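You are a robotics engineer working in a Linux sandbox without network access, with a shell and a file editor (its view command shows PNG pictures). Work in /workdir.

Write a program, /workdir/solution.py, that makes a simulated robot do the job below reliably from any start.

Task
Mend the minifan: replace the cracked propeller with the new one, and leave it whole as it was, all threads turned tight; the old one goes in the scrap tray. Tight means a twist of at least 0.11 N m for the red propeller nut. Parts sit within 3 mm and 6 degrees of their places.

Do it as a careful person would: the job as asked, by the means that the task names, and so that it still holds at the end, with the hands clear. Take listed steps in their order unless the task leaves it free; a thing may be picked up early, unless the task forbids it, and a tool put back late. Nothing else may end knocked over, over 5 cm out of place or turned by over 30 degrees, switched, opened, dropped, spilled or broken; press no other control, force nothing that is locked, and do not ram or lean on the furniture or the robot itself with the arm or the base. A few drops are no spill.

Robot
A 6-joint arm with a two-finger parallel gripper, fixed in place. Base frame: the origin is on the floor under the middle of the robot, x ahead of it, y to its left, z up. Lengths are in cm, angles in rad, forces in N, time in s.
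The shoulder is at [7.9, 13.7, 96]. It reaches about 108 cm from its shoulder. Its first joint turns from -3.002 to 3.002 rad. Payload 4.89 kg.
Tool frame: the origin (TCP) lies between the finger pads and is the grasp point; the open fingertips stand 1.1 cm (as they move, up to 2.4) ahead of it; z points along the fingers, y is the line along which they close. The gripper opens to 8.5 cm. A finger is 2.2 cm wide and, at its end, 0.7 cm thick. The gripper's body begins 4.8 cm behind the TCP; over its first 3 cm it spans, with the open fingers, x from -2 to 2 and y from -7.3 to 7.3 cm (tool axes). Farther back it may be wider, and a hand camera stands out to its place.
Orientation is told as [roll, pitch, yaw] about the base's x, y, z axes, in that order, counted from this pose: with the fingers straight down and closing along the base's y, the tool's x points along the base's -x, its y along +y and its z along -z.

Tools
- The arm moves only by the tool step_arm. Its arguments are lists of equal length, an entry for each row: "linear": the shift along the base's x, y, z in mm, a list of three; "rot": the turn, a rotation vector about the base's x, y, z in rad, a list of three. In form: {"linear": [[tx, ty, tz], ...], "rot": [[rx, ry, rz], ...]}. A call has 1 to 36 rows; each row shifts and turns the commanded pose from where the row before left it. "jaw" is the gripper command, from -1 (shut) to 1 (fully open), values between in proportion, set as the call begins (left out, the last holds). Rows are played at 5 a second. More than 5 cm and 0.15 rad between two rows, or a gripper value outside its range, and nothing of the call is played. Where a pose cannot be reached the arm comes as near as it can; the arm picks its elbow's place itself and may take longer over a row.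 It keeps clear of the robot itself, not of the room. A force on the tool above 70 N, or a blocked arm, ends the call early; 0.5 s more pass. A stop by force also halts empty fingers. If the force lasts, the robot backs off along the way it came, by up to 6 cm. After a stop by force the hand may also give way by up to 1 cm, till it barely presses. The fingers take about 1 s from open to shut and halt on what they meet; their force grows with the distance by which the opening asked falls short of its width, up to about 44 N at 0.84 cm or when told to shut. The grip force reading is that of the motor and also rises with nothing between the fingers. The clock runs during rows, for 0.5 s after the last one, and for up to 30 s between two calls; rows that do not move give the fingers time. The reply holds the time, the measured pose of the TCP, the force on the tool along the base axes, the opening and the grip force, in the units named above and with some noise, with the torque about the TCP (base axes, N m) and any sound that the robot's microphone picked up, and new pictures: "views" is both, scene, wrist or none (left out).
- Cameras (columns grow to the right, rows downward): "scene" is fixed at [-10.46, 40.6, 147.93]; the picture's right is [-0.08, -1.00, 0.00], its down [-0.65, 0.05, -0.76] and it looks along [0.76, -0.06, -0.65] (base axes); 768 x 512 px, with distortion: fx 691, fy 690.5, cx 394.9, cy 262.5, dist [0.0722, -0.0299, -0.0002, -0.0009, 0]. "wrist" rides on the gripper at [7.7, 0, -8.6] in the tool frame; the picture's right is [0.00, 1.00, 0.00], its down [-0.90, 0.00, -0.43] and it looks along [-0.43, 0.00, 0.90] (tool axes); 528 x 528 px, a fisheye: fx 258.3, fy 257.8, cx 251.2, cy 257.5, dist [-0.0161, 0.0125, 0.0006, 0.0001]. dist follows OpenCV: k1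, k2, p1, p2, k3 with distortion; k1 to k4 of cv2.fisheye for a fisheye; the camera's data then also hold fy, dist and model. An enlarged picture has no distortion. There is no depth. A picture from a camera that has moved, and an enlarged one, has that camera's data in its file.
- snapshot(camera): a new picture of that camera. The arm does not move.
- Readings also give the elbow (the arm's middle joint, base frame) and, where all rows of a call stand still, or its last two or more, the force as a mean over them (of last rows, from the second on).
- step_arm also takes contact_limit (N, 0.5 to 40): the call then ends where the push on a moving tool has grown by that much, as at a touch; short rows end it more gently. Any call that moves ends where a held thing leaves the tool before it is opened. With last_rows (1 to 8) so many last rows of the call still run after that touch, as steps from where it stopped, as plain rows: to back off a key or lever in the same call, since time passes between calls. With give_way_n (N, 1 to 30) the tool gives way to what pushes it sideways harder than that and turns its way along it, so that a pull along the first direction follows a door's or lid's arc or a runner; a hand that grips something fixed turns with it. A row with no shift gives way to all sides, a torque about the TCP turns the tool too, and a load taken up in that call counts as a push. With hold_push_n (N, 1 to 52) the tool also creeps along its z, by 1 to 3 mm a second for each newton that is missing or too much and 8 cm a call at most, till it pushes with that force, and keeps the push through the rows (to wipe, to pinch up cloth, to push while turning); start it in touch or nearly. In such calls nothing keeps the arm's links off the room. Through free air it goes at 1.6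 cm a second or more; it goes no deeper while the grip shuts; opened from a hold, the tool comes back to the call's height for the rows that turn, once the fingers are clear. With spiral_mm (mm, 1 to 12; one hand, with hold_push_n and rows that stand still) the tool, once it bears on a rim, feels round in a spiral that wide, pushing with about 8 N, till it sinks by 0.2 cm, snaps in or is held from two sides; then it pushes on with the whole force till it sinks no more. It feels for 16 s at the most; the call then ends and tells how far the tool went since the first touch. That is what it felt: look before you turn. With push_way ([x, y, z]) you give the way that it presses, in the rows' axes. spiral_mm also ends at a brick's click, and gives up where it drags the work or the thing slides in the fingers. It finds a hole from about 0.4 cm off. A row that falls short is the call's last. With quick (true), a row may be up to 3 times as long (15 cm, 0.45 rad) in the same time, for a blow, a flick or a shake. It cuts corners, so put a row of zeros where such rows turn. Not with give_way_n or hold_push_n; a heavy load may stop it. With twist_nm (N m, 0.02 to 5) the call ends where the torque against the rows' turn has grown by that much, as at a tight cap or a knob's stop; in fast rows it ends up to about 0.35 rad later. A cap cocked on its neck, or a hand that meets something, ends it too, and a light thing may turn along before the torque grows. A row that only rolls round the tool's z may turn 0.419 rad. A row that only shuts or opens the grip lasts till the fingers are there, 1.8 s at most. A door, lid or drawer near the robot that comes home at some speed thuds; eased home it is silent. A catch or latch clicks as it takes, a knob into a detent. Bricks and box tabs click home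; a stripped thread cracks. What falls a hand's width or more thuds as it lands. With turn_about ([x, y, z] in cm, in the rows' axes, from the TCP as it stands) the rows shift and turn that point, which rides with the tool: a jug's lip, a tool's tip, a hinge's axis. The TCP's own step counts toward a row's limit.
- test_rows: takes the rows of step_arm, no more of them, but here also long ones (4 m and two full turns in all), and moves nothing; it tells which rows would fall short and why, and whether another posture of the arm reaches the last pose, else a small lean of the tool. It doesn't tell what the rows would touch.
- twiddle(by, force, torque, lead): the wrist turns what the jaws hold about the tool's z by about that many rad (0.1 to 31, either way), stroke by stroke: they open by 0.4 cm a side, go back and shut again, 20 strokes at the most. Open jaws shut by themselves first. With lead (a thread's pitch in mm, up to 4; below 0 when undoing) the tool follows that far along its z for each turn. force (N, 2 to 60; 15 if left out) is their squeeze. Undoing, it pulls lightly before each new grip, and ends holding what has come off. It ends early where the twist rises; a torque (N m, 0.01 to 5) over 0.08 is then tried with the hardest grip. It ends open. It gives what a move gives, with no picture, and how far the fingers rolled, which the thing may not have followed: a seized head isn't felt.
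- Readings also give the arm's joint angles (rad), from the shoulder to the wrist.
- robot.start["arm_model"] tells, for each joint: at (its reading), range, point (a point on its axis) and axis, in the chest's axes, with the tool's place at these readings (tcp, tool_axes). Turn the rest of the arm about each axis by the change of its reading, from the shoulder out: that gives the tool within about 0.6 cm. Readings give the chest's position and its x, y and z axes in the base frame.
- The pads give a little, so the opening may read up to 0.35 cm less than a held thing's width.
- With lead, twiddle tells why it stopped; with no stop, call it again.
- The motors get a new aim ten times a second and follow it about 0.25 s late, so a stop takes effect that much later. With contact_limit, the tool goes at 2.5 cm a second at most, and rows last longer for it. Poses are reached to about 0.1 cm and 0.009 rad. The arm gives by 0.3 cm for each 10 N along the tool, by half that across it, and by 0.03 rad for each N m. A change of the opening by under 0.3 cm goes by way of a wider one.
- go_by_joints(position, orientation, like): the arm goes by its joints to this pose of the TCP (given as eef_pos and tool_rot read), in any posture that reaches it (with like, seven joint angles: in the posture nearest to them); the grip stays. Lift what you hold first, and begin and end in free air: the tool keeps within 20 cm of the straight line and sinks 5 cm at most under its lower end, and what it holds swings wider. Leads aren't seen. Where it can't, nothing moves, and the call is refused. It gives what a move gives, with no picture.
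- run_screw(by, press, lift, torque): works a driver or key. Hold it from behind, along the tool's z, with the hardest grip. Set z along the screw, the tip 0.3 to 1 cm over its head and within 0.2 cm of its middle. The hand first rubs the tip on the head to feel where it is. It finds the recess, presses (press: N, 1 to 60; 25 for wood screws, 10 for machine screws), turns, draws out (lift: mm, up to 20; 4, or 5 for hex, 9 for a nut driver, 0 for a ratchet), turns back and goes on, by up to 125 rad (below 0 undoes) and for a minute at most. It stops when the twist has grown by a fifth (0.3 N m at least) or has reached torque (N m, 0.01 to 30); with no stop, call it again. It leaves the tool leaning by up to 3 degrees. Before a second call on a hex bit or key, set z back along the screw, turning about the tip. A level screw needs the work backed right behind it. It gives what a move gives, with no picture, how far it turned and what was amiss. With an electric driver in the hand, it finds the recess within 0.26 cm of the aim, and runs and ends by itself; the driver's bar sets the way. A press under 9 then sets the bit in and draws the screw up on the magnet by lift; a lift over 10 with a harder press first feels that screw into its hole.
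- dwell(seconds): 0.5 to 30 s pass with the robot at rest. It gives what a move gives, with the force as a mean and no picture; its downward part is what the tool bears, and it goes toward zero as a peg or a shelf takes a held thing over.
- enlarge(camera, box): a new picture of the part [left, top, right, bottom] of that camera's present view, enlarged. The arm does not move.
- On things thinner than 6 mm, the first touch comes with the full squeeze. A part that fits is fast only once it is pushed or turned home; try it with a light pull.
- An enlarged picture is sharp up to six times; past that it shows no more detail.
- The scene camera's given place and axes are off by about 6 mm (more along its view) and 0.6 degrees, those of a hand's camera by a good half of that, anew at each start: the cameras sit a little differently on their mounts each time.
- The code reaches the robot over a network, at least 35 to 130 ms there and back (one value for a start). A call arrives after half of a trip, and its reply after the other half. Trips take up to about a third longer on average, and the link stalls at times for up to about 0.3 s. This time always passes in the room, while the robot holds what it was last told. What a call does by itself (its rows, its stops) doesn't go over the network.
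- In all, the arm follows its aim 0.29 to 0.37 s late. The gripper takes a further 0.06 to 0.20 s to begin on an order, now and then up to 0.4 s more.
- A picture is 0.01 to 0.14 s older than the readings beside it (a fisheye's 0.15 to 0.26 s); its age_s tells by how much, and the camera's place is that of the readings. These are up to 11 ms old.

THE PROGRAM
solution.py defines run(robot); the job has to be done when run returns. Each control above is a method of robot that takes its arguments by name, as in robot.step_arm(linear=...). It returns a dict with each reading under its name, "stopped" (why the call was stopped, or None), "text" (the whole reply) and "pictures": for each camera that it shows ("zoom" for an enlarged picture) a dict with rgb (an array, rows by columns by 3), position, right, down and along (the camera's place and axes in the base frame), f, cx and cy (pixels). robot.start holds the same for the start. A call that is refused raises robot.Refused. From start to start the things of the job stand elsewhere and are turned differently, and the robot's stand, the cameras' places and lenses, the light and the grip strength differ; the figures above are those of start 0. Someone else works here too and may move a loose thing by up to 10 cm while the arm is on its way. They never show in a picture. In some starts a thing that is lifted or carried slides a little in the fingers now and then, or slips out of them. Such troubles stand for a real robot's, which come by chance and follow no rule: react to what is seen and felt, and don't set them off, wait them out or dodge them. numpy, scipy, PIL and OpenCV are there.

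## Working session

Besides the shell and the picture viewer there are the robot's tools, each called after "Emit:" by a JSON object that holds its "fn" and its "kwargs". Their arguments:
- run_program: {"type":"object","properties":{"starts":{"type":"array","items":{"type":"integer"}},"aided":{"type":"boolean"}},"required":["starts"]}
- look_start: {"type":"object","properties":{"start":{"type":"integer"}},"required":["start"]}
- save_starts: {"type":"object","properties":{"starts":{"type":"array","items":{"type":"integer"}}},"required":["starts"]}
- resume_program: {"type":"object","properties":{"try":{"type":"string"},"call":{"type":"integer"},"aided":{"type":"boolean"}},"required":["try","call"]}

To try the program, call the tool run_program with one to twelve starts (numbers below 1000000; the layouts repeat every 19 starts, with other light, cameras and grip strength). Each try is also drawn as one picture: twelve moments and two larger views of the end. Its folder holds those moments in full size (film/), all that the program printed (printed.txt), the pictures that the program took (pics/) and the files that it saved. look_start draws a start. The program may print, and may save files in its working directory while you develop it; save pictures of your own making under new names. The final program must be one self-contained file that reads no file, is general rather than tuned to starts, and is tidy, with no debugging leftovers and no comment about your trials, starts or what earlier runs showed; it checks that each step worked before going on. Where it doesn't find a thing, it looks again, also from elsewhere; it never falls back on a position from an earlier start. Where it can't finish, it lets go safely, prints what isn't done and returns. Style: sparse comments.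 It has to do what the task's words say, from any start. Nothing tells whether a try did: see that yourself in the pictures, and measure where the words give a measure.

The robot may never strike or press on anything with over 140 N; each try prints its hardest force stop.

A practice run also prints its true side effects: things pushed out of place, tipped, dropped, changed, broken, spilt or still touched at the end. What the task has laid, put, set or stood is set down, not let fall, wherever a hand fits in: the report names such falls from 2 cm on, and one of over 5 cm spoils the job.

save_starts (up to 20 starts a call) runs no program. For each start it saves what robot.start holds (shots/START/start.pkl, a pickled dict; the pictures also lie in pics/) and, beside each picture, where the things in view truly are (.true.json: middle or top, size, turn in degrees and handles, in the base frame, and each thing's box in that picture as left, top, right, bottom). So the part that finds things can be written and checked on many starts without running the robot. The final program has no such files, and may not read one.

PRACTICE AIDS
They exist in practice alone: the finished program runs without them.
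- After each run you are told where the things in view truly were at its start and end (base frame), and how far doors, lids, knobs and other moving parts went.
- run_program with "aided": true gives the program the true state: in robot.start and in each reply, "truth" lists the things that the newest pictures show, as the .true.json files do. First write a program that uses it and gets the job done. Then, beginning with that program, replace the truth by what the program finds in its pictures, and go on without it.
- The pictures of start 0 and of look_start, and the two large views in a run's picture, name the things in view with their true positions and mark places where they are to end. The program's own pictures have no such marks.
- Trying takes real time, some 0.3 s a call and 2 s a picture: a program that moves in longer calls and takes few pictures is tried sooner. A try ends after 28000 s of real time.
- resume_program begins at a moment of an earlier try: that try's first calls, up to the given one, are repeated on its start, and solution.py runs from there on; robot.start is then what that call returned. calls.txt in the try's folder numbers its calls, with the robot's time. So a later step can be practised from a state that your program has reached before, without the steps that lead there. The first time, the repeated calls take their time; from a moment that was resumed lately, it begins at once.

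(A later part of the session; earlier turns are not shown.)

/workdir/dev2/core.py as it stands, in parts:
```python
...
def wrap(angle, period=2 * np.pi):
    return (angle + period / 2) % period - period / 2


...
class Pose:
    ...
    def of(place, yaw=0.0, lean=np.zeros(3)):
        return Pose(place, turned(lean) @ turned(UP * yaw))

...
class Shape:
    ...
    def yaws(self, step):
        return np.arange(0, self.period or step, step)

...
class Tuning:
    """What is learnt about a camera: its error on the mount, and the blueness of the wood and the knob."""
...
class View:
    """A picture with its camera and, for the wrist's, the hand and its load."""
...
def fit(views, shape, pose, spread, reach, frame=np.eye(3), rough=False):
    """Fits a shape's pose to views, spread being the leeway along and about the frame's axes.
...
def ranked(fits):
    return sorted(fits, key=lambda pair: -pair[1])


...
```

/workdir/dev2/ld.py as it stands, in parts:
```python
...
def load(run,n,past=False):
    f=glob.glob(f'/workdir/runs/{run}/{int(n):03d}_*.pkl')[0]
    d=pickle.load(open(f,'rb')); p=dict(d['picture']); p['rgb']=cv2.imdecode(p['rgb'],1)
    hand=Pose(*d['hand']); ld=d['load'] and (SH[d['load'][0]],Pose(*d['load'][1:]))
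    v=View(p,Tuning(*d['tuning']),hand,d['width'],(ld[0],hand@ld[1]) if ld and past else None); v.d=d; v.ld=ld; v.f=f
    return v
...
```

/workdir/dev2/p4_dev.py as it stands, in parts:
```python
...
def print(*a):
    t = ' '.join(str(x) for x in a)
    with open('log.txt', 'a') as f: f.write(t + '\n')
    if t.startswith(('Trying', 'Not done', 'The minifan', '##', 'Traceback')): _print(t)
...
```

```bash
cd /workdir/dev2; cat build.sh; cat p4_dev.py; ls ../runs/035_start31342/pics | head -100 | tr '\n' ' '; cat pv.py
```

```text
# build.sh [final | statefile experiment.py]
cd /workdir/dev2
cat p1_vision.py p2_arm.py p3_job.py > core.py
if [ "$1" = final ]; then cp core.py ../solution.py; else cat core.py p4_dev.py > ../solution.py; fi
if [ -n "$2" ]; then (echo "_STATE = $(cat $1)"; cat $2) >> ../solution.py; fi
python -c "import ast;ast.parse(open('../solution.py').read())"; wc -l core.py


# ================================================================ DEV HOOKS
import pickle as _pk, sys as _sys, traceback as _tb
_S = dict(n=0, T={}, job=None, calls=0)
_print = print
def print(*a):
    t = ' '.join(str(x) for x in a)
    with open('log.txt', 'a') as f: f.write(t + '\n')
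    if t.startswith(('Trying', 'Not done', 'The minifan', '##', 'Traceback')): _print(t)
_N = {'guard': 'small wire guard', 'guard knob': 'small wire guard', 'nut': 'red propeller nut', 'cracked propeller': 'cracked propeller', 'new propeller': 'new propeller', 'fan': 'desk minifan', 'scrap tray': 'scrap tray'}
def _r(x, n=2): return str(np.round(np.asarray(x, float), n).tolist()).replace(' ', '')
def _who(skip=('follow', 'move', 'go', 'shift', 'lift', 'spin', 'grip', 'look', '<genexpr>', '<listcomp>', 'persist', 'ranked', 'mend', '<module>', 'run', '_run')):
    f, out = _sys._getframe(2), []
    while f and len(out) < 2:
        if f.f_code.co_name not in skip and not f.f_code.co_name.startswith('_'): out.append(f.f_code.co_name)
        f = f.f_back
    return '<'.join(out)
def _true(shape):
    t = _S['T'].get(_N[shape.name])
    if t is None: return None, None
    y = np.radians(t['yaw'] + 45)
    if shape is TRAY: return Pose.of(np.r_[t.get('top', t.get('centre'))[:2], 75.1], np.radians(t['yaw'])), 0
    c = np.r_[t['centre'][:2], t['foot_top_z'][1]]
    if shape.period: c = c - turned(UP * y) @ [-.07, -.37, 0]
    return Pose.of(c, y), t['tilt']
def _err(shape, p):
    t, tilt = _true(shape)
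    return '' if t is None else 'ERR %s truetilt %s yaw %.1f true %.1f' % (_r(p.place - t.place), tilt, np.degrees(wrap(p.yaw, 2.0944)), np.degrees(wrap(t.yaw, 2.0944)))
_follow, _look, _fit, _cal, _slide, _run = Arm.follow, Job.look, fit, calibrate, Job.check_slide, run
def _f(self, path, **o):
    ok = _follow(self, path, **o); l = self.reading
    x = [s for s in l['text'].split('\n') if s.startswith(('heard', 'out of')) or ('hold_push_n' in o and ':' in s and s.split(':')[0] not in l)]
    print('%6.1f %s n%d %s %s y%.2f e%s F%s T%.2f w%.2f %s %s' % (l['t'], _who(), len(path), ''.join(k[0] for k in o), _r(l['eef_pos']), self.pose.yaw, _r(self.pose.place - path[-1].place), _r(l['wrist_force'], 1), l['wrist_torque'][2], l['width'], (l['stopped'] or '')[11:(300 if 'spiral_mm' in o else 40)], ' '.join(x)[:200 if 'hold_push_n' in o else 50]))
    return ok
class _Robot:
    def __init__(s, r): s.r = r
    def __getattr__(s, k):
        f = getattr(s.r, k)
        if k in ('start', 'Refused'): return f
        def g(**kw):
            _S['calls'] += 1
            rep = f(**kw)
            if k in ('snapshot', 'enlarge'): _S['T'] = {t['name']: t for t in rep.get('truth', [])}
            return rep
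        return g
def _l(self, *a, **k):
    v = _look(self, *a, **k); _S['n'] += 1
    pic = dict(v.picture); pic['rgb'] = cv2.imencode('.png', pic['rgb'])[1]
    _pk.dump(dict(picture=pic, hand=(v.hand.place, v.hand.turn), width=v.width, truth=_S['T'], load=self.load and (self.load.name, self.in_hand.place, self.in_hand.turn), tuning=(self.tuning.mount, self.tuning.wood, self.tuning.blue)), open('%03d_%s.pkl' % (_S['n'], _who().replace('<', '-')), 'wb'))
    print('  PIC', _S['n'], _who())
    return v
def fit(views, shape, pose, spread, *a, **k):
    p, q = _fit(views, shape, pose, spread, *a, **k)
    if _who().split('<')[0] not in ('knob_guesses', 'uncover_old', 'fit_any_way_up', 'check_slide', 'survey') and (q > 0.4 or 'spot_on' not in _who()):
        print('    fit', _who(), shape.name, _r(p.place), 'moved', _r(p.place - pose.place), 'tilt %.1f q %.2f' % (np.degrees(p.tilt), q), _err(shape, p))
    return p, q
_any = fit_any_way_up
def fit_any_way_up(views, shape, pose):
    p, q = _any(views, shape, pose)
    print('    ANY', _who(), shape.name, _r(p.place), 'from', _r(pose.place, 1), 'axis', _r(p.axis), 'tilt %.1f q %.2f' % (np.degrees(p.tilt), q), _err(shape, p))
    return p, q
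def calibrate(views, knob):
    k, q = _cal(views, knob); t = views[0].tuning
    print('    CAL', _r(k), 'q %.2f' % q, _r(t.mount, 3), _r([t.wood, t.blue]), _err(GUARD, Pose(k)))
    return k, q
def _s(self):
    was = self.in_hand; _slide(self); h = self.arm.pose
    print('    SLIDE', self.load.name, _r(self.in_hand.place), 'tilt %.1f' % np.degrees(self.in_hand.tilt), 'was', _r(was.place), 'true', _true(self.load)[0] and _r(h.local(_true(self.load)[0].place)), _true(self.load)[1])
Arm.follow, Job.look, Job.check_slide = _f, _l, _s
_SH = {x.name: x for x in (GUARD, NUT, OLD, NEW, TRAY, FAN, KNOB)}
def _enc(x):
    if isinstance(x, Pose): return ('@P', x.place.tolist(), x.turn.tolist())
    if isinstance(x, Shape): return ('@S', x.name)
    if isinstance(x, np.ndarray): return ('@A', x.tolist(), x.shape)
    if isinstance(x, np.generic): return x.item()
    if isinstance(x, dict): return ('@D', [(_enc(k), _enc(v)) for k, v in x.items() if k not in ('rgb', 'pictures', 'truth', 'robot', 'arm', 'tuning', 'first_view')])
    if isinstance(x, (list, tuple, set)): return ('@L' if not isinstance(x, set) else '@E', [_enc(v) for v in x])
    return x
def _dec(x):
    if not isinstance(x, tuple): return x
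    return {'@P': lambda: Pose(x[1], np.array(x[2])), '@S': lambda: _SH[x[1]], '@A': lambda: np.array(x[1]).reshape(x[2]), '@D': lambda: {_dec(k): _dec(v) for k, v in x[1]}, '@L': lambda: [_dec(v) for v in x[1]], '@E': lambda: {_dec(v) for v in x[1]}}[x[0]]()
def _save(job, name):
    if _STATE and not _S.get('keep'): return print('STATE', _S['calls'], name)
    open('state_%d_%s.txt' % (_S['calls'], name), 'w').write(repr(_enc([_S['calls'], job.__dict__, job.arm.__dict__, job.tuning.__dict__, job.first_view.picture, job.first_view.hand])))
    print('STATE', _S['calls'], name)
def _restore(robot, text):
    _S['calls'], j, a, t, pic, hand = _dec(text)
    job, arm = Job.__new__(Job), Arm.__new__(Arm); arm.doubt = 0.2
    job.misses = []; job.__dict__.update(j); arm.__dict__.update(a); job.robot = arm.robot = robot; job.arm = arm; job.tuning = Tuning(**t)
    job.first_view = View(dict(pic, rgb=np.zeros((528, 528, 3), np.uint8)), job.tuning, hand)
    return job
def _wrap(name):
    f = getattr(Job, name)
    def _w(self, *a):
        _save(self, name); return f(self, *a)
    setattr(Job, name, _w)
for _n in ('mend', 'uncover_old', 'scrap_old', 'mount_new', 'start_nut', 'tighten_nut', 'mount_guard', 'withdraw'): _wrap(_n)
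_STATE = None
def run(robot):
    try:
        if _STATE: _experiment(_restore(_Robot(robot), _STATE))
        else: _run(_Robot(robot))
    except Exception: print(_tb.format_exc()); raise
000_scene.json 000_scene.png 000_wrist.json 000_wrist.png 001_scene.json 001_scene.png 004_wrist.json 004_wrist.png 007_wrist.json 007_wrist.png 009_zoom.json 009_zoom.png 012_zoom.json 012_zoom.png 014_zoom.json 014_zoom.png 017_zoom.json 017_zoom.png 019_zoom.json 019_zoom.png 022_zoom.json 022_zoom.png 025_wrist.json 025_wrist.png 035_wrist.json 035_wrist.png 042_wrist.json 042_wrist.png 047_zoom.json 047_zoom.png 120_zoom.json 120_zoom.png 127_zoom.json 127_zoom.png 130_wrist.json 130_wrist.png 131_zoom.json 131_zoom.png 134_zoom.json 134_zoom.png 142_zoom.json 142_zoom.png 145_wrist.json 145_wrist.png 152_zoom.json 152_zoom.png 155_wrist.json 155_wrist.png 159_zoom.json 159_zoom.png 162_wrist.json 162_wrist.png 164_wrist.json 164_wrist.png 167_zoom.json 167_zoom.png 169_zoom.json 169_zoom.png 171_wrist.json 171_wrist.png 175_zoom.json 175_zoom.png 183_wrist.json 183_wrist.png 185_wrist.json 185_wrist.png 188_zoom.json 188_zoom.png 190_zoom.json 190_zoom.png 192_wrist.json 192_wrist.png 195_zoom.json 195_zoom.png 202_wrist.json 202_wrist.png 205_wrist.json 205_wrist.png 212_zoom.json 212_zoom.png 214_zoom.json 214_zoom.png 216_wrist.json 216_wrist.png 220_zoom.json 220_zoom.png 226_wrist.json 226_wrist.png 230_zoom.json 230_zoom.png 240_zoom.json 240_zoom.png 242_zoom.json 242_zoom.png 292_zoom.json 292_zoom.png 294_zoom.json 294_zoom.png 296_wrist.json 296_wrist.png import sys,pickle,glob,cv2,numpy as np
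run,cols,size=sys.argv[1],int(sys.argv[2]),int(sys.argv[3]); ims=[]
for n in sys.argv[4:]:
    f=glob.glob(f'/workdir/runs/{run}/{int(n):03d}_*.pkl')[0]
    i=cv2.resize(cv2.imdecode(pickle.load(open(f,'rb'))['picture']['rgb'],1)[...,::-1],(size,size),interpolation=cv2.INTER_AREA)
    cv2.putText(i,f.split('/')[-1][:-4],(3,14),0,.45,(0,255,255)); ims.append(i)
while len(ims)%cols: ims.append(ims[0]*0)
cv2.imwrite('/tmp/m1.png',np.vstack([np.hstack(ims[k:k+cols]) for k in range(0,len(ims),cols)]))
```

View /workdir/runs/035_start31342/film.png

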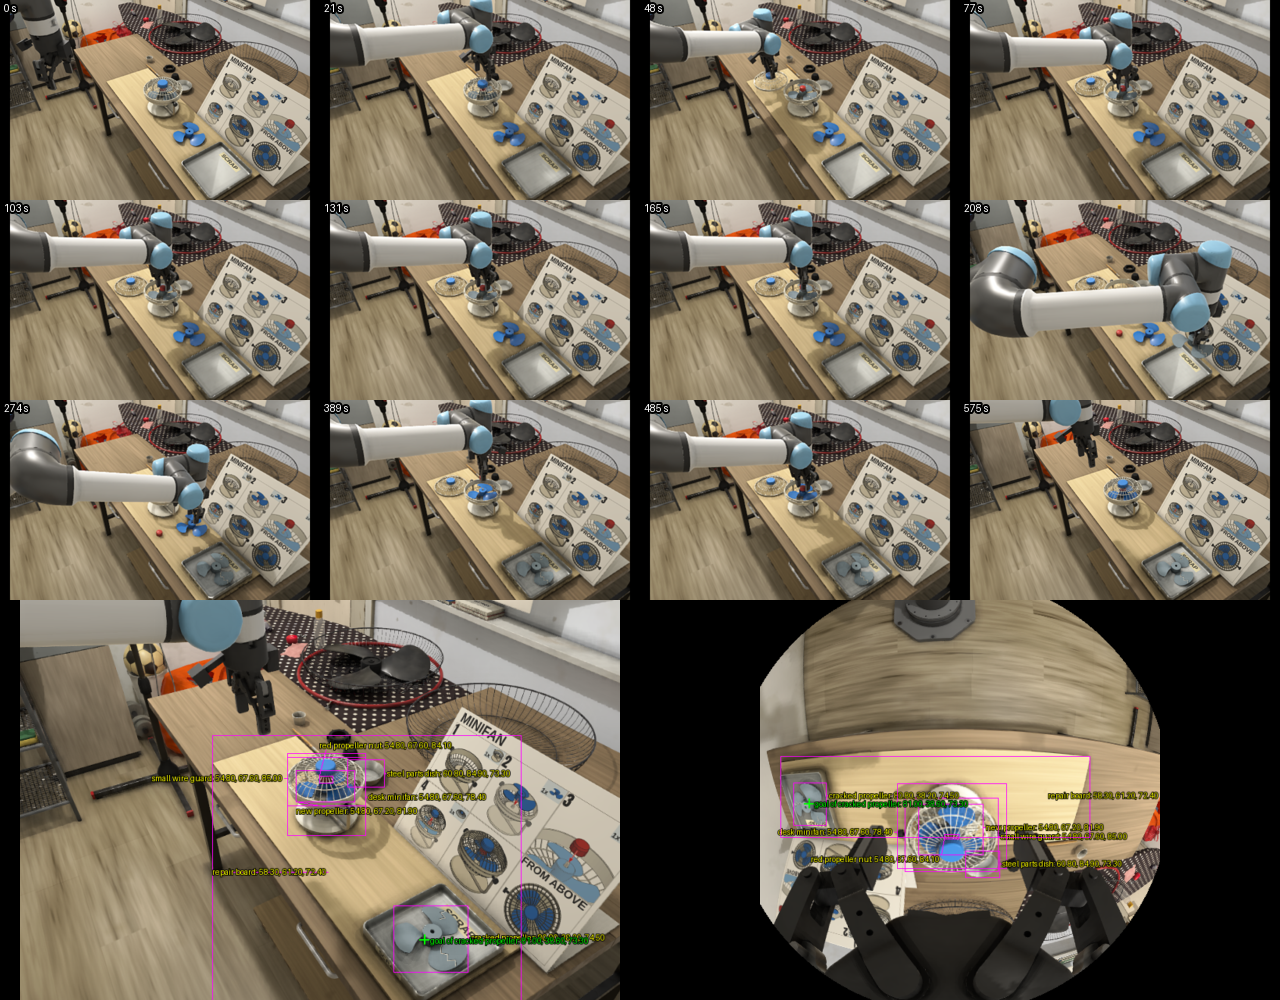

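```bash
cd /workdir/dev2; sh build.sh
```

```text
1247 core.py
```

Emit:
{"fn": "run_program", "kwargs": {"starts": [75666,31342], "aided": true}}

```text
start 75666: the program ran to its end; ended at 463 s after 245 calls; force stops 0; side effects: none; picture: runs/036_start75666/film.png
truly, at the start (base frame, cm): new propeller middle [66.4, 49.9, 74.1], turned -55.0 degrees; red propeller nut middle [58.3, 71.1, 84.1], turned -45.0 degrees; small wire guard middle [58.3, 71.1, 85.0], turned -45.0 degrees; cracked propeller middle [58.2, 70.7, 81.9], turned -45.0 degrees; scrap tray top [84.5, 42.1, 73.3], turned -45.0 degrees
truly, at the end (base frame, cm): new propeller middle [58.3, 70.7, 81.9], turned -45.0 degrees; red propeller nut middle [58.3, 71.1, 84.1], turned 42.0 degrees; small wire guard middle [58.3, 71.1, 85.0], turned -45.0 degrees; cracked propeller middle [83.9, 42.0, 74.5], turned -138.0 degrees; scrap tray top [84.5, 42.1, 73.3], turned -45.0 degrees; desk minifan middle [58.3, 71.1, 78.4], turned -45.0 degrees; repair board middle [61.8, 64.7, 72.4], turned -45.0 degrees; steel parts dish middle [64.3, 88.4, 73.3], turned -45.0 degrees
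truly, parts that move: right table drawer slides from 0 (shut) to 300 (open) mm: 0 at the start, 0 to 0 on the way, 0 at the end; rim ring clip turns from 0 (shut) to 80 (open) degrees: 80 at the start, 80 to 80 on the way, 80 at the end
The minifan is mended.

start 31342: the program ran to its end; ended at 478 s after 248 calls; force stops 0; side effects: none; picture: runs/036_start31342/film.png
truly, at the start (base frame, cm): new propeller middle [69.2, 52.7, 74.1], turned -45.0 degrees; red propeller nut middle [54.8, 67.5, 84.1], turned -45.0 degrees; small wire guard middle [54.8, 67.5, 85.0], turned -45.0 degrees; cracked propeller middle [54.7, 67.2, 81.9], turned -45.0 degrees; scrap tray top [80.9, 38.6, 73.3], turned -45.0 degrees
truly, at the end (base frame, cm): new propeller middle [54.9, 67.2, 81.9], turned -45.0 degrees; red propeller nut middle [54.9, 67.6, 84.1], turned 38.0 degrees; small wire guard middle [54.9, 67.6, 85.0], turned -46.0 degrees; cracked propeller middle [80.7, 38.3, 74.5], turned -72.0 degrees; scrap tray top [81.0, 38.6, 73.3], turned -45.0 degrees; desk minifan middle [54.9, 67.6, 78.4], turned -45.0 degrees; repair board middle [58.3, 61.2, 72.4], turned -45.0 degrees; steel parts dish middle [60.8, 84.9, 73.3], turned -45.0 degrees
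truly, parts that move: left table drawer slides from 0 (shut) to 300 (open) mm: 0 at the start, 0 to 0 on the way, 0 at the end; right table drawer slides from 0 (shut) to 300 (open) mm: 0 at the start, 0 to 0 on the way, 0 at the end; rim ring clip turns from 0 (shut) to 80 (open) degrees: 80 at the start, 80 to 80 on the way, 80 at the end
The minifan is mended.
```

```bash
cd /workdir; sed -n 120,205p runs/035_start31342/calls.txt | paste - - - ; ls runs/035_start75666/pics | grep png | tr '\n' ' '; cat runs/035_start75666/pics/$(ls runs/035_start75666/pics | grep json | tail -2 | head -1); grep -E "new propeller" runs/036_start75666/log.txt | cut -c1-220; grep -E "cracked" runs/036_start75666/log.txt | cut -c1-220
```

```text
120 220.3 s step_arm	121 221.7 s step_arm	122 223.3 s step_arm
123 223.4 s enlarge	124 224.8 s step_arm	125 228.0 s step_arm
126 228.1 s snapshot	127 230.6 s step_arm	128 236.6 s step_arm
129 236.7 s enlarge	130 238.4 s step_arm	131 240.2 s step_arm
132 240.3 s snapshot	133 242.5 s step_arm	134 242.6 s snapshot
135 259.5 s step_arm	136 259.6 s enlarge	137 263.2 s step_arm
138 263.2 s enlarge	139 265.6 s step_arm	140 265.6 s snapshot
141 268.0 s step_arm	142 273.9 s step_arm	143 274.0 s enlarge
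144 275.1 s step_arm	145 276.8 s step_arm	146 278.2 s step_arm
147 280.0 s step_arm	148 280.7 s step_arm	149 281.9 s step_arm
150 283.9 s step_arm	151 284.0 s snapshot	152 286.2 s step_arm
153 286.3 s snapshot	154 312.8 s step_arm	155 312.9 s enlarge
156 316.5 s step_arm	157 316.6 s enlarge	158 319.0 s step_arm
159 319.1 s snapshot	160 321.6 s step_arm	161 327.5 s step_arm
162 327.6 s enlarge	163 328.6 s step_arm	164 330.4 s step_arm
165 332.0 s step_arm	166 333.8 s step_arm	167 335.4 s step_arm
168 335.4 s snapshot	169 337.3 s step_arm	170 339.5 s step_arm
171 339.6 s snapshot	172 341.3 s step_arm	173 345.6 s step_arm
174 347.2 s step_arm	175 348.8 s step_arm	176 350.8 s step_arm
177 350.8 s enlarge	178 354.4 s step_arm	179 354.5 s enlarge
180 366.0 s step_arm	181 366.1 s snapshot	182 368.4 s step_arm
183 374.8 s step_arm	184 374.9 s enlarge	185 376.1 s step_arm
186 377.8 s step_arm	187 379.4 s step_arm	188 381.4 s step_arm
189 383.4 s step_arm	190 383.4 s snapshot	191 388.7 s step_arm
192 391.4 s step_arm	193 391.5 s enlarge	194 393.2 s step_arm
195 396.9 s step_arm	196 404.9 s step_arm	197 406.5 s step_arm
198 408.4 s step_arm	199 409.3 s step_arm	200 411.1 s step_arm
201 412.7 s step_arm	202 412.8 s enlarge	203 419.0 s step_arm
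204 419.0 s enlarge	205 420.1 s step_arm	
000_scene.png 000_wrist.png 001_scene.png 004_wrist.png 007_wrist.png 009_zoom.png 012_zoom.png 014_zoom.png 017_zoom.png 019_zoom.png 022_zoom.png 025_wrist.png 035_wrist.png 042_wrist.png 047_zoom.png 120_zoom.png 127_zoom.png 130_wrist.png 131_zoom.png 134_zoom.png 142_zoom.png 145_zoom.png 152_zoom.png 155_wrist.png 159_zoom.png 165_wrist.png 168_zoom.png 175_zoom.png 178_zoom.png 180_wrist.png 183_zoom.png 190_wrist.png 193_zoom.png 204_zoom.png 206_zoom.png 260_zoom.png 262_zoom.png 265_wrist.png 268_wrist.png 274_wrist.png 276_wrist.png 283_wrist.png 285_wrist.png 287_wrist.png {"position": [57.57, 63.42, 101.93], "right": [-0.9961, 0.089, 0.0009], "down": [0.0808, 0.8997, 0.4289], "along": [0.0374, 0.4273, -0.9034], "f": 258.3, "cx": 251.2, "cy": 257.5, "fy": 257.8, "dist": [-0.0161, 0.0125, 0.0006, 0.0001], "model": "fisheye", "age_s": 0.163}    fit spot_on_board<survey new propeller [66.41,50.09,75.35] moved [-0.01,-0.02,-0.0] tilt 0.0 q 0.99 ERR [-0.12,-0.17,0.05] truetilt 0 yaw -9.5 true -10.0
    fit confirm<grasp new propeller [66.51,50.26,75.35] moved [0.1,0.17,0.0] tilt 0.0 q 0.96 ERR [-0.02,0.01,0.05] truetilt 0 yaw -10.2 true -10.0
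    SLIDE new propeller [-0.05,0.0,-1.52] tilt 0.0 was [-0.05,0.0,-1.52] true [-0.02,-0.03,-1.49] 0
    ANY inspect<confirm_seated new propeller [58.4,71.05,83.14] from [58.3,71.1,83.1] axis [0.01,0.0,1.0] tilt 0.6 q 0.85 ERR [0.03,-0.02,0.04] truetilt 0 yaw 0.8 true 0.0
    fit inspect<confirm_seated new propeller [58.38,71.05,83.12] moved [-0.01,0.0,-0.02] tilt 0.0 q 0.82 ERR [0.01,-0.02,0.02] truetilt 0 yaw 0.8 true 0.0
    fit confirm<grasp cracked propeller [58.35,71.07,83.15] moved [-0.01,-0.0,0.0] tilt 0.0 q 0.91 ERR [-0.02,-0.0,0.05] truetilt 0 yaw 0.6 true 0.0
    SLIDE cracked propeller [-0.35,0.06,-1.44] tilt 16.1 was [-0.05,0.0,-1.53] true [-0.08,-0.06,-1.41] 0
    fit confirm<set_down cracked propeller [83.83,41.57,76.15] moved [-0.42,-0.37,-0.0] tilt 8.4 q 0.61 ERR [-0.44,-0.34,0.45] truetilt 0 yaw 28.4 true 27.0
```

```bash
cd /workdir; sed -n 1,455p solution.py
```

```text
"""Replaces the cracked propeller of a minifan. Lengths are in cm, angles in rad."""
from dataclasses import dataclass

import cv2
import numpy as np
from scipy import ndimage
from scipy.spatial.transform import Rotation

UP = np.array([0.0, 0.0, 1.0])


class Mishap(Exception):
    """A step went wrong and has to be begun again."""


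# ---------------------------------------------------------------- geometry

def unit(vectors):
    return vectors / (np.linalg.norm(vectors, axis=-1, keepdims=True) + 1e-12)


def flat(vectors):
    return vectors * [1, 1, 0]


def span(a, b):
    return np.linalg.norm(flat(a - b), axis=-1)


def heading(angle):
    return np.stack([np.cos(angle), np.sin(angle), np.zeros_like(angle)], -1)


def wrap(angle, period=2 * np.pi):
    return (angle + period / 2) % period - period / 2


def turned(vector):
    return Rotation.from_rotvec(vector).as_matrix()


class Pose:
    def __init__(self, place, turn=np.eye(3)):
        self.place, self.turn = np.array(place, float), turn

    @staticmethod
    def of(place, yaw=0.0, lean=np.zeros(3)):
        return Pose(place, turned(lean) @ turned(UP * yaw))

    def __call__(self, points):
        return points @ self.turn.T + self.place

    def __matmul__(self, other):
        return Pose(self(other.place), self.turn @ other.turn)

    def local(self, points):
        return (points - self.place) @ self.turn

    def inverse(self):
        return Pose(-self.place @ self.turn, self.turn.T)

    def shifted(self, vector):
        return Pose(self.place + vector, self.turn)

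    @property
    def axis(self):
        return self.turn[:, 2]

    @property
    def lean(self):
        """The rotation vector that tips the vertical onto the axis."""
        about = np.cross(UP, self.axis)
        return unit(about) * np.arctan2(np.linalg.norm(about), self.axis[2])

    @property
    def tilt(self):
        return np.arccos(np.clip(self.axis[2], -1, 1))

    @property
    def yaw(self):
        x, y, _ = turned(-self.lean) @ self.turn[:, 0]
        return np.arctan2(y, x)


def tipped(angle):
    return Pose(np.zeros(3), turned([0, angle, 0]))


# ---------------------------------------------------------------- the things
# A shape's origin is the middle of its top. An edge point holds its place,
# its tangent and the normals of the two faces that meet there.

def circle(radius, count=48):
    return radius * heading(np.linspace(0, 2 * np.pi, count, endpoint=False))


def lathe(profile, corners, count=72):
    """The edges at some corners of a round part's (radius, height) profile."""
    out, profile = circle(1, count), np.array(profile, float)
    normals = [dr * UP - dz * out for dr, dz in unit(np.diff(profile, axis=0))]
    return np.concatenate([
        np.stack([profile[i, 0] * out + profile[i, 1] * UP, np.cross(UP, out), normals[i - 1], normals[i]], 1)
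        for i in corners])


def flanks(profile, step=0.13, count=19):
    """The edges down the sides of a round part, which is taken to be faceted."""
    out, edges = circle(1, count), []
    for (r, z), (dr, dz) in zip(profile, np.diff(profile, axis=0)):
        faces = [unit(dr * UP - dz * out @ turned(UP * side * np.pi / count)) for side in (-1, 1)]
        edges += [np.stack([(r + share * dr) * out + (z + share * dz) * UP, unit(dr * out + dz * UP), *faces], 1)
                  for share in np.arange(0.5, np.hypot(dr, dz) / step) * step / np.hypot(dr, dz)]
    return np.concatenate(edges)


def sheet(border, shares, thickness=0.0):
    """The edges of a sheet with a clockwise border."""
    steps = np.diff(border, axis=0)
    along = unit(steps)
    out = unit(np.cross(UP, along))
    top = np.cross(along, out)
    return np.stack([np.stack([border[:-1] + share * steps - depth * UP, along, out, face], 1)
                     for share in shares for depth, face in ((0, top), (thickness, -top))], 1).reshape(-1, 4, 3)


@dataclass(eq=False)
class Shape:
    name: str
    edges: list             # pairs of a colour and edge points
    plan: list              # polygons of the view from above
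    depth: float            # of that view under the top
    height: float
    radius: float
    period: float = 0.0     # the turn after which it looks the same; 0 for round things
    width: float = 0.0      # between the fingers
    bites: tuple = (0, 0)   # how far the fingers can reach over its top and over its bottom
    rests: tuple = (0,)     # the tilts at which it can lie, best first

    @property
    def colour(self):
        return self.edges[0][0]

    @property
    def points(self):
        ends = [circle(self.width / 2, 12) - UP * depth for depth in (0, self.height)]
        return np.concatenate([*(edges[::2, 0] for _, edges in self.edges), *ends])

    def yaws(self, step):
        return np.arange(0, self.period or step, step)

    def flipped(self, pose):
        return pose @ Pose(-UP * self.height) @ tipped(np.pi)

    def rolled(self, pose, yaw, lean):
        """Another attitude with the same middle."""
        return Pose.of(pose(-UP * self.depth), yaw, lean) @ Pose(UP * self.depth)

    def drawn(self, cell, yaw=0.0):
        half = int((np.abs(np.concatenate(self.plan)).max() * 1.42 + 2) / cell)
        mask = np.zeros((2 * half + 1,) * 2, np.uint8)
        for polygon in self.plan:
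            corners = (polygon @ turned(UP * yaw).T)[:, :2] / cell + half
            cv2.fillPoly(mask, [np.int32(corners * 16)], 1, shift=4)
        return mask


BLADE = np.array([
    (-0.48, 1.86, -0.8), (-1.16, 2.65, -0.8), (-2.04, 3.25, -0.83), (-3.13, 3.84, -0.83), (-3.62, 4.3, -0.83),
    (-3.6, 4.62, -0.84), (-3.41, 5.19, -0.92), (-2.87, 5.83, -1.06), (-1.98, 6.33, -1.21), (-0.97, 6.57, -1.36),
    (0.0, 6.65, -1.51), (1.06, 6.56, -1.65), (2.0, 6.26, -1.78), (2.78, 5.75, -1.9), (3.21, 5.12, -2.01),
    (3.52, 4.05, -2.07), (3.37, 3.38, -2.1), (2.96, 2.81, -2.1), (2.25, 2.21, -2.1), (1.4, 1.55, -2.1)])
BLADES = [BLADE @ turned(UP * k * 2 * np.pi / 3).T for k in range(3)]
BLADE_EDGES = np.concatenate([sheet(blade, (0.25, 0.75), 0.25) for blade in BLADES])
TRAY_RIM = np.array([(-8.25, 9.5, 0), (8.25, 9.5, 0), (8.25, -9.5, 0), (-8.25, -9.5, 0), (-8.25, 9.5, 0)])
KNOB_PROFILE = [(0, 0), (2.1, 0), (2.2, -0.1), (2.2, -1.2), (0, -1.2)]
RIM_PROFILE = [(8.2, -3.3), (8.57, -3.38), (8.43, -4.25), (8.2, -4.25)]
NUT_PROFILE = [(0, 0.07), (0.54, 0.07), (1.24, -0.27), (1.37, -0.9), (1.3, -1.88), (0, -1.88)]
NUT_EDGES = np.vstack([lathe(NUT_PROFILE, (1, 2, 3, 4)), flanks(NUT_PROFILE[1:-1])])
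RING_PROFILE = [(7.77, -2.66), (7.85, -0.55), (8.2, -0.55), (8.47, -1.1), (8.2, -2.66), (7.77, -2.66), (7.85, -0.55)]


def propeller(name, colour, rests):
    return Shape(name, [(colour, BLADE_EDGES)], [*BLADES, circle(1.7)], depth=1.4, height=2.4, radius=6.7,
                 period=2 * np.pi / 3, width=3.4, bites=(0.8, 0), rests=rests)


KNOB = Shape('guard knob', [('blue', lathe(KNOB_PROFILE, (1, 2)))], [circle(2.2)], depth=0.3, height=1.2, radius=2.2)
GUARD = Shape('guard', [('blue', lathe(KNOB_PROFILE, (1, 2, 3))), ('pale', lathe(RIM_PROFILE, (1, 2)))], KNOB.plan,
              depth=0.3, height=4.4, radius=8.5, width=4.4, bites=(1.2, 0))
NUT = Shape('nut', [('red', NUT_EDGES)], [circle(1.3)], depth=0.9, height=1.9, radius=1.3,
            width=2.6, bites=(1.5, 1.5), rests=(0, np.pi / 2, -np.pi / 2, np.pi))
OLD = propeller('cracked propeller', 'slate', (0, np.pi))
NEW = propeller('new propeller', 'blue', (0,))
TRAY = Shape('scrap tray', [('pale', sheet(TRAY_RIM, np.linspace(0.1, 0.9, 24)))], [TRAY_RIM],
             depth=0.3, height=2.2, radius=12.6, period=np.pi)
FAN = Shape('fan', [('pale', lathe(RING_PROFILE, (2, 3, 5), 120))],
            [np.concatenate([circle(8.3), circle(8.3)[:1], circle(7.3)[:1], circle(7.3)[::-1]])],
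            depth=1.3, height=11.1, radius=8.5)


# ---------------------------------------------------------------- pictures

def ramp(values, low, high):
    return np.clip((values - low) / (high - low), 0, 1)


def finger_reach(width):
    """How far the fingertips stand ahead of the grasp point."""
    return 2.4 - 1.3 * (max(width - 1.2, 0) / 7.3) ** 2.3


@dataclass
class Tuning:
    """What is learnt about a camera: its error on the mount, and the blueness of the wood and the knob."""
    mount: np.ndarray
    wood: float = -0.2
    blue: float = 0.5


class View:
    """A picture with its camera and, for the wrist's, the hand and its load."""

    def __init__(self, picture, tuning, hand=None, width=0.0, load=None):
        self.picture, self.tuning, self.hand, self.width, self.load = picture, tuning, hand, width, load
        self.given = Pose(picture['position'], np.array([picture[k] for k in ('right', 'down', 'along')], float).T)
        r, g, b = cv2.split(cv2.GaussianBlur(picture['rgb'].astype(np.float32), (0, 0), 0.8))
        total = r + g + b + 30
        self.blueness, self.straw, self.light = (2 * b - r - g) / total, (2 * g - r - b) / total, np.log(total)
        self.redness = np.tanh(0.25 - 6 * self.straw)       # saturates, since red fades on grazing faces

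    @property
    def camera(self):
        return self.given @ Pose(self.tuning.mount[:3], turned(self.tuning.mount[3:]))

    def project(self, points):
        lens = self.picture
        x, y, z = np.moveaxis(self.camera.local(points), -1, 0)
        if lens.get('model') == 'fisheye':
            radius = np.hypot(x, y) + 1e-9
            angle = np.arctan2(radius, z)
            scale = np.where(angle < 1.12, angle * np.polyval([*lens['dist'][::-1], 1], angle ** 2), 9) / radius
        else:
            z = np.maximum(z, 1e-3)
            k1, k2 = lens['dist'][:2] if lens.get('model') == 'radial' else (0, 0)
            square = np.minimum((x * x + y * y) / z ** 2, 1)
            scale = (1 + k1 * square + k2 * square ** 2) / z
        return np.stack([lens['cx'] + lens['f'] * x * scale, lens['cy'] + lens.get('fy', lens['f']) * y * scale], -1)

    def hidden(self, points):
        """Which points lie behind the hand or its load."""
        if self.hand is None:
            return np.zeros(points.shape[:-1], bool)
        eye, ends = self.hand.local(self.camera.place), self.hand.local(points)
        hidden = np.zeros(points.shape[:-1], bool)
        for plane in (-2.0, -1.2, -0.4, 0.4, 1.2):
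            share = (plane - eye[0]) / np.maximum(ends[..., :1] - eye[0], plane - eye[0])
            x, y, z = np.moveaxis(eye + share * (ends - eye), -1, 0)
            aside, over = np.abs(y) - self.width / 2, z + finger_reach(self.width)
            pad = (x > -1.25) & (aside > -0.15) & (over > -0.2)
            link = (x > -2.05) & (z > np.clip(1.6 - 1.5 * aside, 1.6, 4.4))
            hidden |= (pad | link) & (aside < 1.1 + 0.5 * over)
        if self.load:
            shape, pose = self.load
            eye, ends = pose.local(self.camera.place), pose.local(points)
            share = (eye[2] + 0.7 * shape.height) / np.maximum(eye[2] - ends[..., 2:], 1e-3)
            hidden |= span(eye + share * (ends - eye), 0) < shape.radius + 0.8
        return hidden

    def sample(self, image, points):
        """An image's values at a grid of points, NaN where they aren't seen."""
        pixels = np.clip(self.project(points), -9, 9999).astype(np.float32)
        values = cv2.remap(image, pixels, None, cv2.INTER_LINEAR, borderValue=np.nan)
        return np.where(self.hidden(points), np.nan, values)

    def tint(self, colour):
        if colour == 'red':
            return self.redness
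        return (self.blueness - self.tuning.wood) / (self.tuning.blue - self.tuning.wood)


# Per colour: the least step of tint at an edge, where the tint sets in, and where it gives out.
COLOURS = {'blue': (0.2, (0.55, 0.8), (8, 9)), 'red': (0.2, (0.5, 0.8), (8, 9)),
           'slate': (0.07, (0.24, 0.36), (0.62, 0.8)), 'pale': (0.04, (0.03, 0.14), (0.4, 0.6))}

# How far a fit may move a pose along and about three axes.
LYING = [1, 1, 1e-3, 1e-3, 1e-3, 0.2]
STANDING = [3, 3, 3, 1e-3, 1e-3, 0.2]
LOOSE = [2, 2, 2, 0.4, 0.4, 0.4]
SLID = [0.3, 0.02, 0.3, 1e-3, 1e-3, 0.02]
SWUNG = [0.3, 0.1, 0.3, 0.1, 0.2, 0.02]


def likeness(tint, colour):
    _, onset, end = COLOURS[colour]
    return ramp(tint, *onset) - ramp(tint, *end)


def outline(view, edges, pose):
    """The edge points at which one face looks toward the camera and the other away."""
    sight = edges[:, :1] - pose.local(view.camera.place)
    return edges[np.prod(np.sum(edges[:, 2:] * sight, 2), 1) < 0]


def measure(view, colour, edges, pose, reach):
    """Seeks an outline in a view: its points, normals, offsets, whether found, and a pixel's size."""
    edges = outline(view, edges, pose)
    points = pose(edges[:, 0])
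    tangents, first, second = np.moveaxis(edges[:, 1:] @ pose.turn.T, 1, 0)
    sight = points - view.camera.place
    pixel = np.median(np.linalg.norm(sight, axis=1)) / view.picture['f']
    normals = unit(np.cross(tangents, sight))
    normals *= np.sign(np.sum(normals * (first + second), 1))[:, None]
    step = max(0.6 * pixel, reach / 25)
    count, inset = int(reach / step) + 2, int(0.3 / step) + 3
    offsets = step * np.arange(-count - inset, count + 4)
    tint = view.sample(view.tint(colour), points[:, None] + normals[:, None] * offsets[:, None])
    seen = np.isfinite(tint[:, -count - 7:-count]).all(1)
    tint, offsets = tint[seen], offsets[inset:-3]
    drop = np.nan_to_num(tint[:, inset - 3:-6] - tint[:, inset + 3:])
    fitting = np.nan_to_num(likeness(tint[:, :len(offsets)], colour)) > (0 if colour != 'pale' else -1)
    peak = np.clip(np.argmax(np.minimum(drop, 6 * COLOURS[colour][0]) * fitting
                             * np.exp(-0.5 * (offsets / (count * step)) ** 2), 1), 1, len(offsets) - 2)
    rows = np.arange(len(peak))
    near = np.clip(peak[:, None] + np.arange(-4, 5), 0, len(offsets) - 1)
    weights = np.maximum(drop[rows[:, None], near] - 0.6 * drop[rows[:, None], near].max(1, keepdims=True), 1e-9)
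    found = (drop[rows, peak] > COLOURS[colour][0]) & fitting[rows, peak]
    return points[seen], normals[seen], np.sum(weights * offsets[near], 1) / weights.sum(1), found, pixel


def robust_step(slopes, offsets, weights, scale, spread, drift):
    """A least-squares step that discounts stray edges; spread and drift describe the prior."""
    prior = 1 / np.asarray(spread) ** 2
    step = np.zeros(len(prior))
    for width in (3, 1, 0.5, 0.35, 0.35, 0.35):
        trust = weights / (1 + ((offsets - slopes @ step) / (scale * width)) ** 2) ** 2
        step = np.linalg.solve(slopes.T @ (slopes * trust[:, None]) + np.diag(prior),
                               slopes.T @ (trust * offsets) - prior * drift)
    return step


def fit(views, shape, pose, spread, reach, frame=np.eye(3), rough=False):
    """Fits a shape's pose to views, spread being the leeway along and about the frame's axes.

    Gives the pose and the share of its outline that the views bear out.
    """
    drift = np.zeros(6)
    for reach in np.geomspace(reach, 0.15, 5)[[0, 0, 1, 2, 3] if rough else [0, 0, 1, 2, 3, 4, 4]]:
        slopes, offsets, weights, matches = [], [], [], []
        for colour, edges in shape.edges:
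            edges, match = edges[::3 if rough else 1], []
            for view in views:
                points, normals, offset, found, pixel = measure(view, colour, edges, pose, reach)
                slopes.append(np.hstack([normals @ frame, np.cross(points - pose.place, normals) @ frame]))
                offsets.append(offset)
                weights.append(found / (0.04 + 2 * pixel) ** 2)
                match.extend(found & (np.abs(offset) < 0.07 + pixel))
            matches.append(np.sum(match) / max(len(match), 0.35 * len(outline(view, edges, pose))))
        step = robust_step(np.vstack(slopes), np.hstack(offsets), np.hstack(weights), reach, spread, drift)
        drift += step
        pose = Pose(pose.place + frame @ step[:3], turned(frame @ step[3:]) @ pose.turn)
    return pose, np.mean(matches)


def ranked(fits):
    return sorted(fits, key=lambda pair: -pair[1])


def fit_any_way_up(views, shape, guess):
    """Fits a thing from all attitudes, unless it plainly lies as guessed."""
    first = fit(views, shape, guess, LOOSE, 2.0)
    if first[1] > 0.85:
        return first
    starts = [shape.rolled(guess, yaw, lean) for tilt in np.linspace(0, np.pi, 8)
              for lean in circle(tilt, 1 + int(13 * np.sin(tilt))) for yaw in shape.yaws(0.35)]
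    rough = ranked(fit(views, shape, start, LOOSE, 2.0, rough=True) for start in starts)
    best = ranked(fit(views, shape, pose, LOOSE, 1.0) for pose, _ in rough[:12])[0]
    return best if best[1] > first[1] + 0.05 else first


def shows_hole(view, pose):
    """Whether there is a dark spot near the middle of a pose's top face."""
    spots = ground(np.zeros(3), 0.35, 0.07, 0).reshape(-1, 1, 3)
    inner, outer = (view.sample(view.light, pose(spots + circle(radius, 16))) for radius in (0.12, 0.5))
    return np.nan_to_num(np.percentile(outer, 15, axis=1) - inner.mean(1)).max() > 0.15


def ground(centre, half, cell, height):
    ticks = np.arange(-half, half + cell / 2, cell)
    x, y = np.meshgrid(centre[0] + ticks, centre[1] + ticks)
    return np.stack([x, y, np.full_like(x, height)], -1)


def candidates(views, shape, centre, half, tops, count=3):
    """Upright poses at which a shape's plan best matches the views, trying its top at several heights."""
    cell = max(0.25 if shape.radius < 9 else 0.5, half / 160)
    yaws, kernels = shape.yaws(0.15), []
    for yaw in yaws:
        inside = shape.drawn(cell, yaw)
        gap = ndimage.distance_transform_edt(inside == 0) * cell
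        around = (gap > 0.3) & (gap < 1.6)
        kernels.append(np.float32(inside / inside.sum() - around / around.sum()))
    peaks = []
    for top in tops:
        grid = ground(centre, half, cell, top - shape.depth)
        maps = np.array([likeness(view.sample(view.tint(shape.colour), grid), shape.colour) for view in views])
        plan = np.float32((np.nansum(maps, 0) + 0.03) / (np.isfinite(maps).sum(0) + 0.1))
        scores = np.array([cv2.filter2D(plan, -1, kernel) for kernel in kernels])
        best = scores.max(0)
        for i, j in np.argwhere((best > 0.25) & (best == ndimage.maximum_filter(best, int(4 / cell)))):
            peaks.append((best[i, j], Pose.of(grid[i, j] + UP * shape.depth, yaws[scores[:, i, j].argmax()])))
    chosen = []
    for _, pose in sorted(peaks, key=lambda peak: -peak[0]):
        if len(chosen) < count and all(np.linalg.norm(pose.place - other.place) > 3.5 for other in chosen):
            chosen.append(pose)
    return chosen


def calibrate(views, knob):
    """Finds the knob's place together with the error of the views' common camera mount."""
    tuning, (colour, edges) = views[0].tuning, KNOB.edges[0]
    spread = [9, 9, 9, 0.4, 0.4, 0.4, 0.008, 0.008, 0.008]
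    for reach in (1.2, 0.9, 0.5, 0.3, 0.2, 0.15, 0.15):
        slopes, offsets, found = [], [], []
        for view in views:
            points, normals, offset, match, _ = measure(view, colour, edges, Pose(knob), reach)
            camera = view.camera
            slopes.append(np.hstack([normals, -normals @ camera.turn,
                                     np.cross(normals, points - camera.place) @ camera.turn]))
            offsets.append(offset)
            found.append(match)
        offsets, found = np.hstack(offsets), np.hstack(found)
        step = robust_step(np.vstack(slopes), offsets, found / 0.04 ** 2, reach, spread, np.r_[0, 0, 0, tuning.mount])
        knob, tuning.mount = knob + step[:3], tuning.mount + step[3:]
    return knob, np.sum(found & (np.abs(offsets) < 0.06)) / max(len(found), 20 * len(views))


def find_board(view, fan):
    """The board under the fan as a pose and half sizes, and the places of whatever else lies on it."""
    grid = ground(fan, 50, 0.5, fan[2] - FAN.height)
    away, straw = span(grid, fan), view.sample(cv2.blur(view.straw, (3, 3)), grid)
    tint, red = view.sample(view.tint('blue'), grid), view.sample(view.redness, grid) > 0.8
    wood = (tint < 0.12) & ~red
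    if np.sum(wood & (away < 30)) < 2000:
        raise Mishap('no wood is seen around the fan')
    low, high = np.percentile(straw[wood & (away < 30)], [25, 75])
    labels, _ = ndimage.label(ndimage.binary_opening(wood & (straw > low + min(0.015, (high - low) / 2)), iterations=2))
    mask = np.isin(labels, 1 + np.flatnonzero(np.bincount(labels[away < 20])[1:] > 60))
    if mask.sum() < 1500:
        raise Mishap('the board under the fan is not seen')
    centre, sizes, degrees = cv2.minAreaRect(np.float32(grid[mask][:, :2]))
    board = Pose.of([*centre, grid[0, 0, 2]], np.radians(degrees + 90 * (sizes[1] > sizes[0])))
    halves = np.sort(sizes)[::-1] / 2
    inside = (np.abs(board.local(grid)[..., :2]) < halves - 1).all(-1)
    clutter = ndimage.binary_opening((tint > 0.33) | red) & inside & (away > 2 * FAN.radius)
    return board, halves, grid[::2, ::2][clutter[::2, ::2]]
```

```bash
cd /workdir; cat > /tmp/yaw.py <<'E'
import sys, json, cv2, numpy as np
sys.path.insert(0,'/workdir/dev2')
import core as c
run='/workdir/runs/035_start75666/pics/'
def view(n):
    p=json.load(open(run+n+'.json')); p['rgb']=cv2.imread(run+n+'.png')[...,::-1].copy()
    return p
ims=[]
t=c.Tuning(np.zeros(6))
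import re
cal=[l for l in open('/workdir/runs/036_start75666/log.txt') if 'CAL' in l][0]; print(cal)
m=re.findall(r'\[[^\]]*\]',cal); t.mount=np.array(eval(m[1])); t.wood,t.blue=eval(m[2])
for n,shape in (('131_zoom',c.OLD),('134_zoom',c.OLD),('159_zoom',None),('168_zoom',None),('175_zoom',c.NEW),('178_zoom',c.NEW),('180_wrist',c.NEW),('190_wrist',c.NEW),('204_zoom',c.NEW),('260_zoom',c.NEW),('262_zoom',c.NEW),('265_wrist',c.NEW)):
    p=view(n); v=c.View(p,t); txt=n
    if shape:
        seat=np.array([58.37,71.07,83.1])
        pose,q=c.ranked(c.fit([v],shape,c.Pose.of(seat,y),c.LYING,1.0) for y in shape.yaws(0.2))[0]
        txt+=' yaw %.1f q %.2f'%(np.degrees(c.wrap(pose.yaw,shape.period)),q); print(txt,pose.place.round(2))
    i=cv2.resize(p['rgb'][...,::-1],(340,340)); cv2.putText(i,txt,(3,14),0,.5,(0,255,255)); ims.append(i)
cv2.imwrite('/tmp/m1.png',np.vstack([np.hstack(ims[k:k+4]) for k in range(0,12,4)]))
E
python /tmp/yaw.py
```

```text
    CAL [58.27,71.06,87.25] q 0.94 [0.075,0.178,-0.561,0.002,0.002,-0.003] [-0.22,0.4] ERR [-0.03,-0.04,0.05] truetilt 0 yaw 0.0 true 0.0

131_zoom yaw 0.5 q 0.86 [58.31 71.09 83.1 ]
134_zoom yaw 0.6 q 0.80 [58.33 71.09 83.1 ]
175_zoom yaw 6.3 q 0.95 [58.29 71.09 83.1 ]
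178_zoom yaw 6.4 q 0.77 [58.31 71.14 83.1 ]
180_wrist yaw 6.5 q 0.89 [58.34 71.04 83.1 ]
190_wrist yaw 6.0 q 0.75 [58.24 71.1  83.1 ]
204_zoom yaw 5.3 q 0.33 [58.33 71.07 83.1 ]
260_zoom yaw 5.9 q 0.76 [58.27 71.12 83.1 ]
262_zoom yaw 6.4 q 0.67 [58.3 71.1 83.1]
265_wrist yaw 6.1 q 0.89 [58.33 71.01 83.1 ]
```

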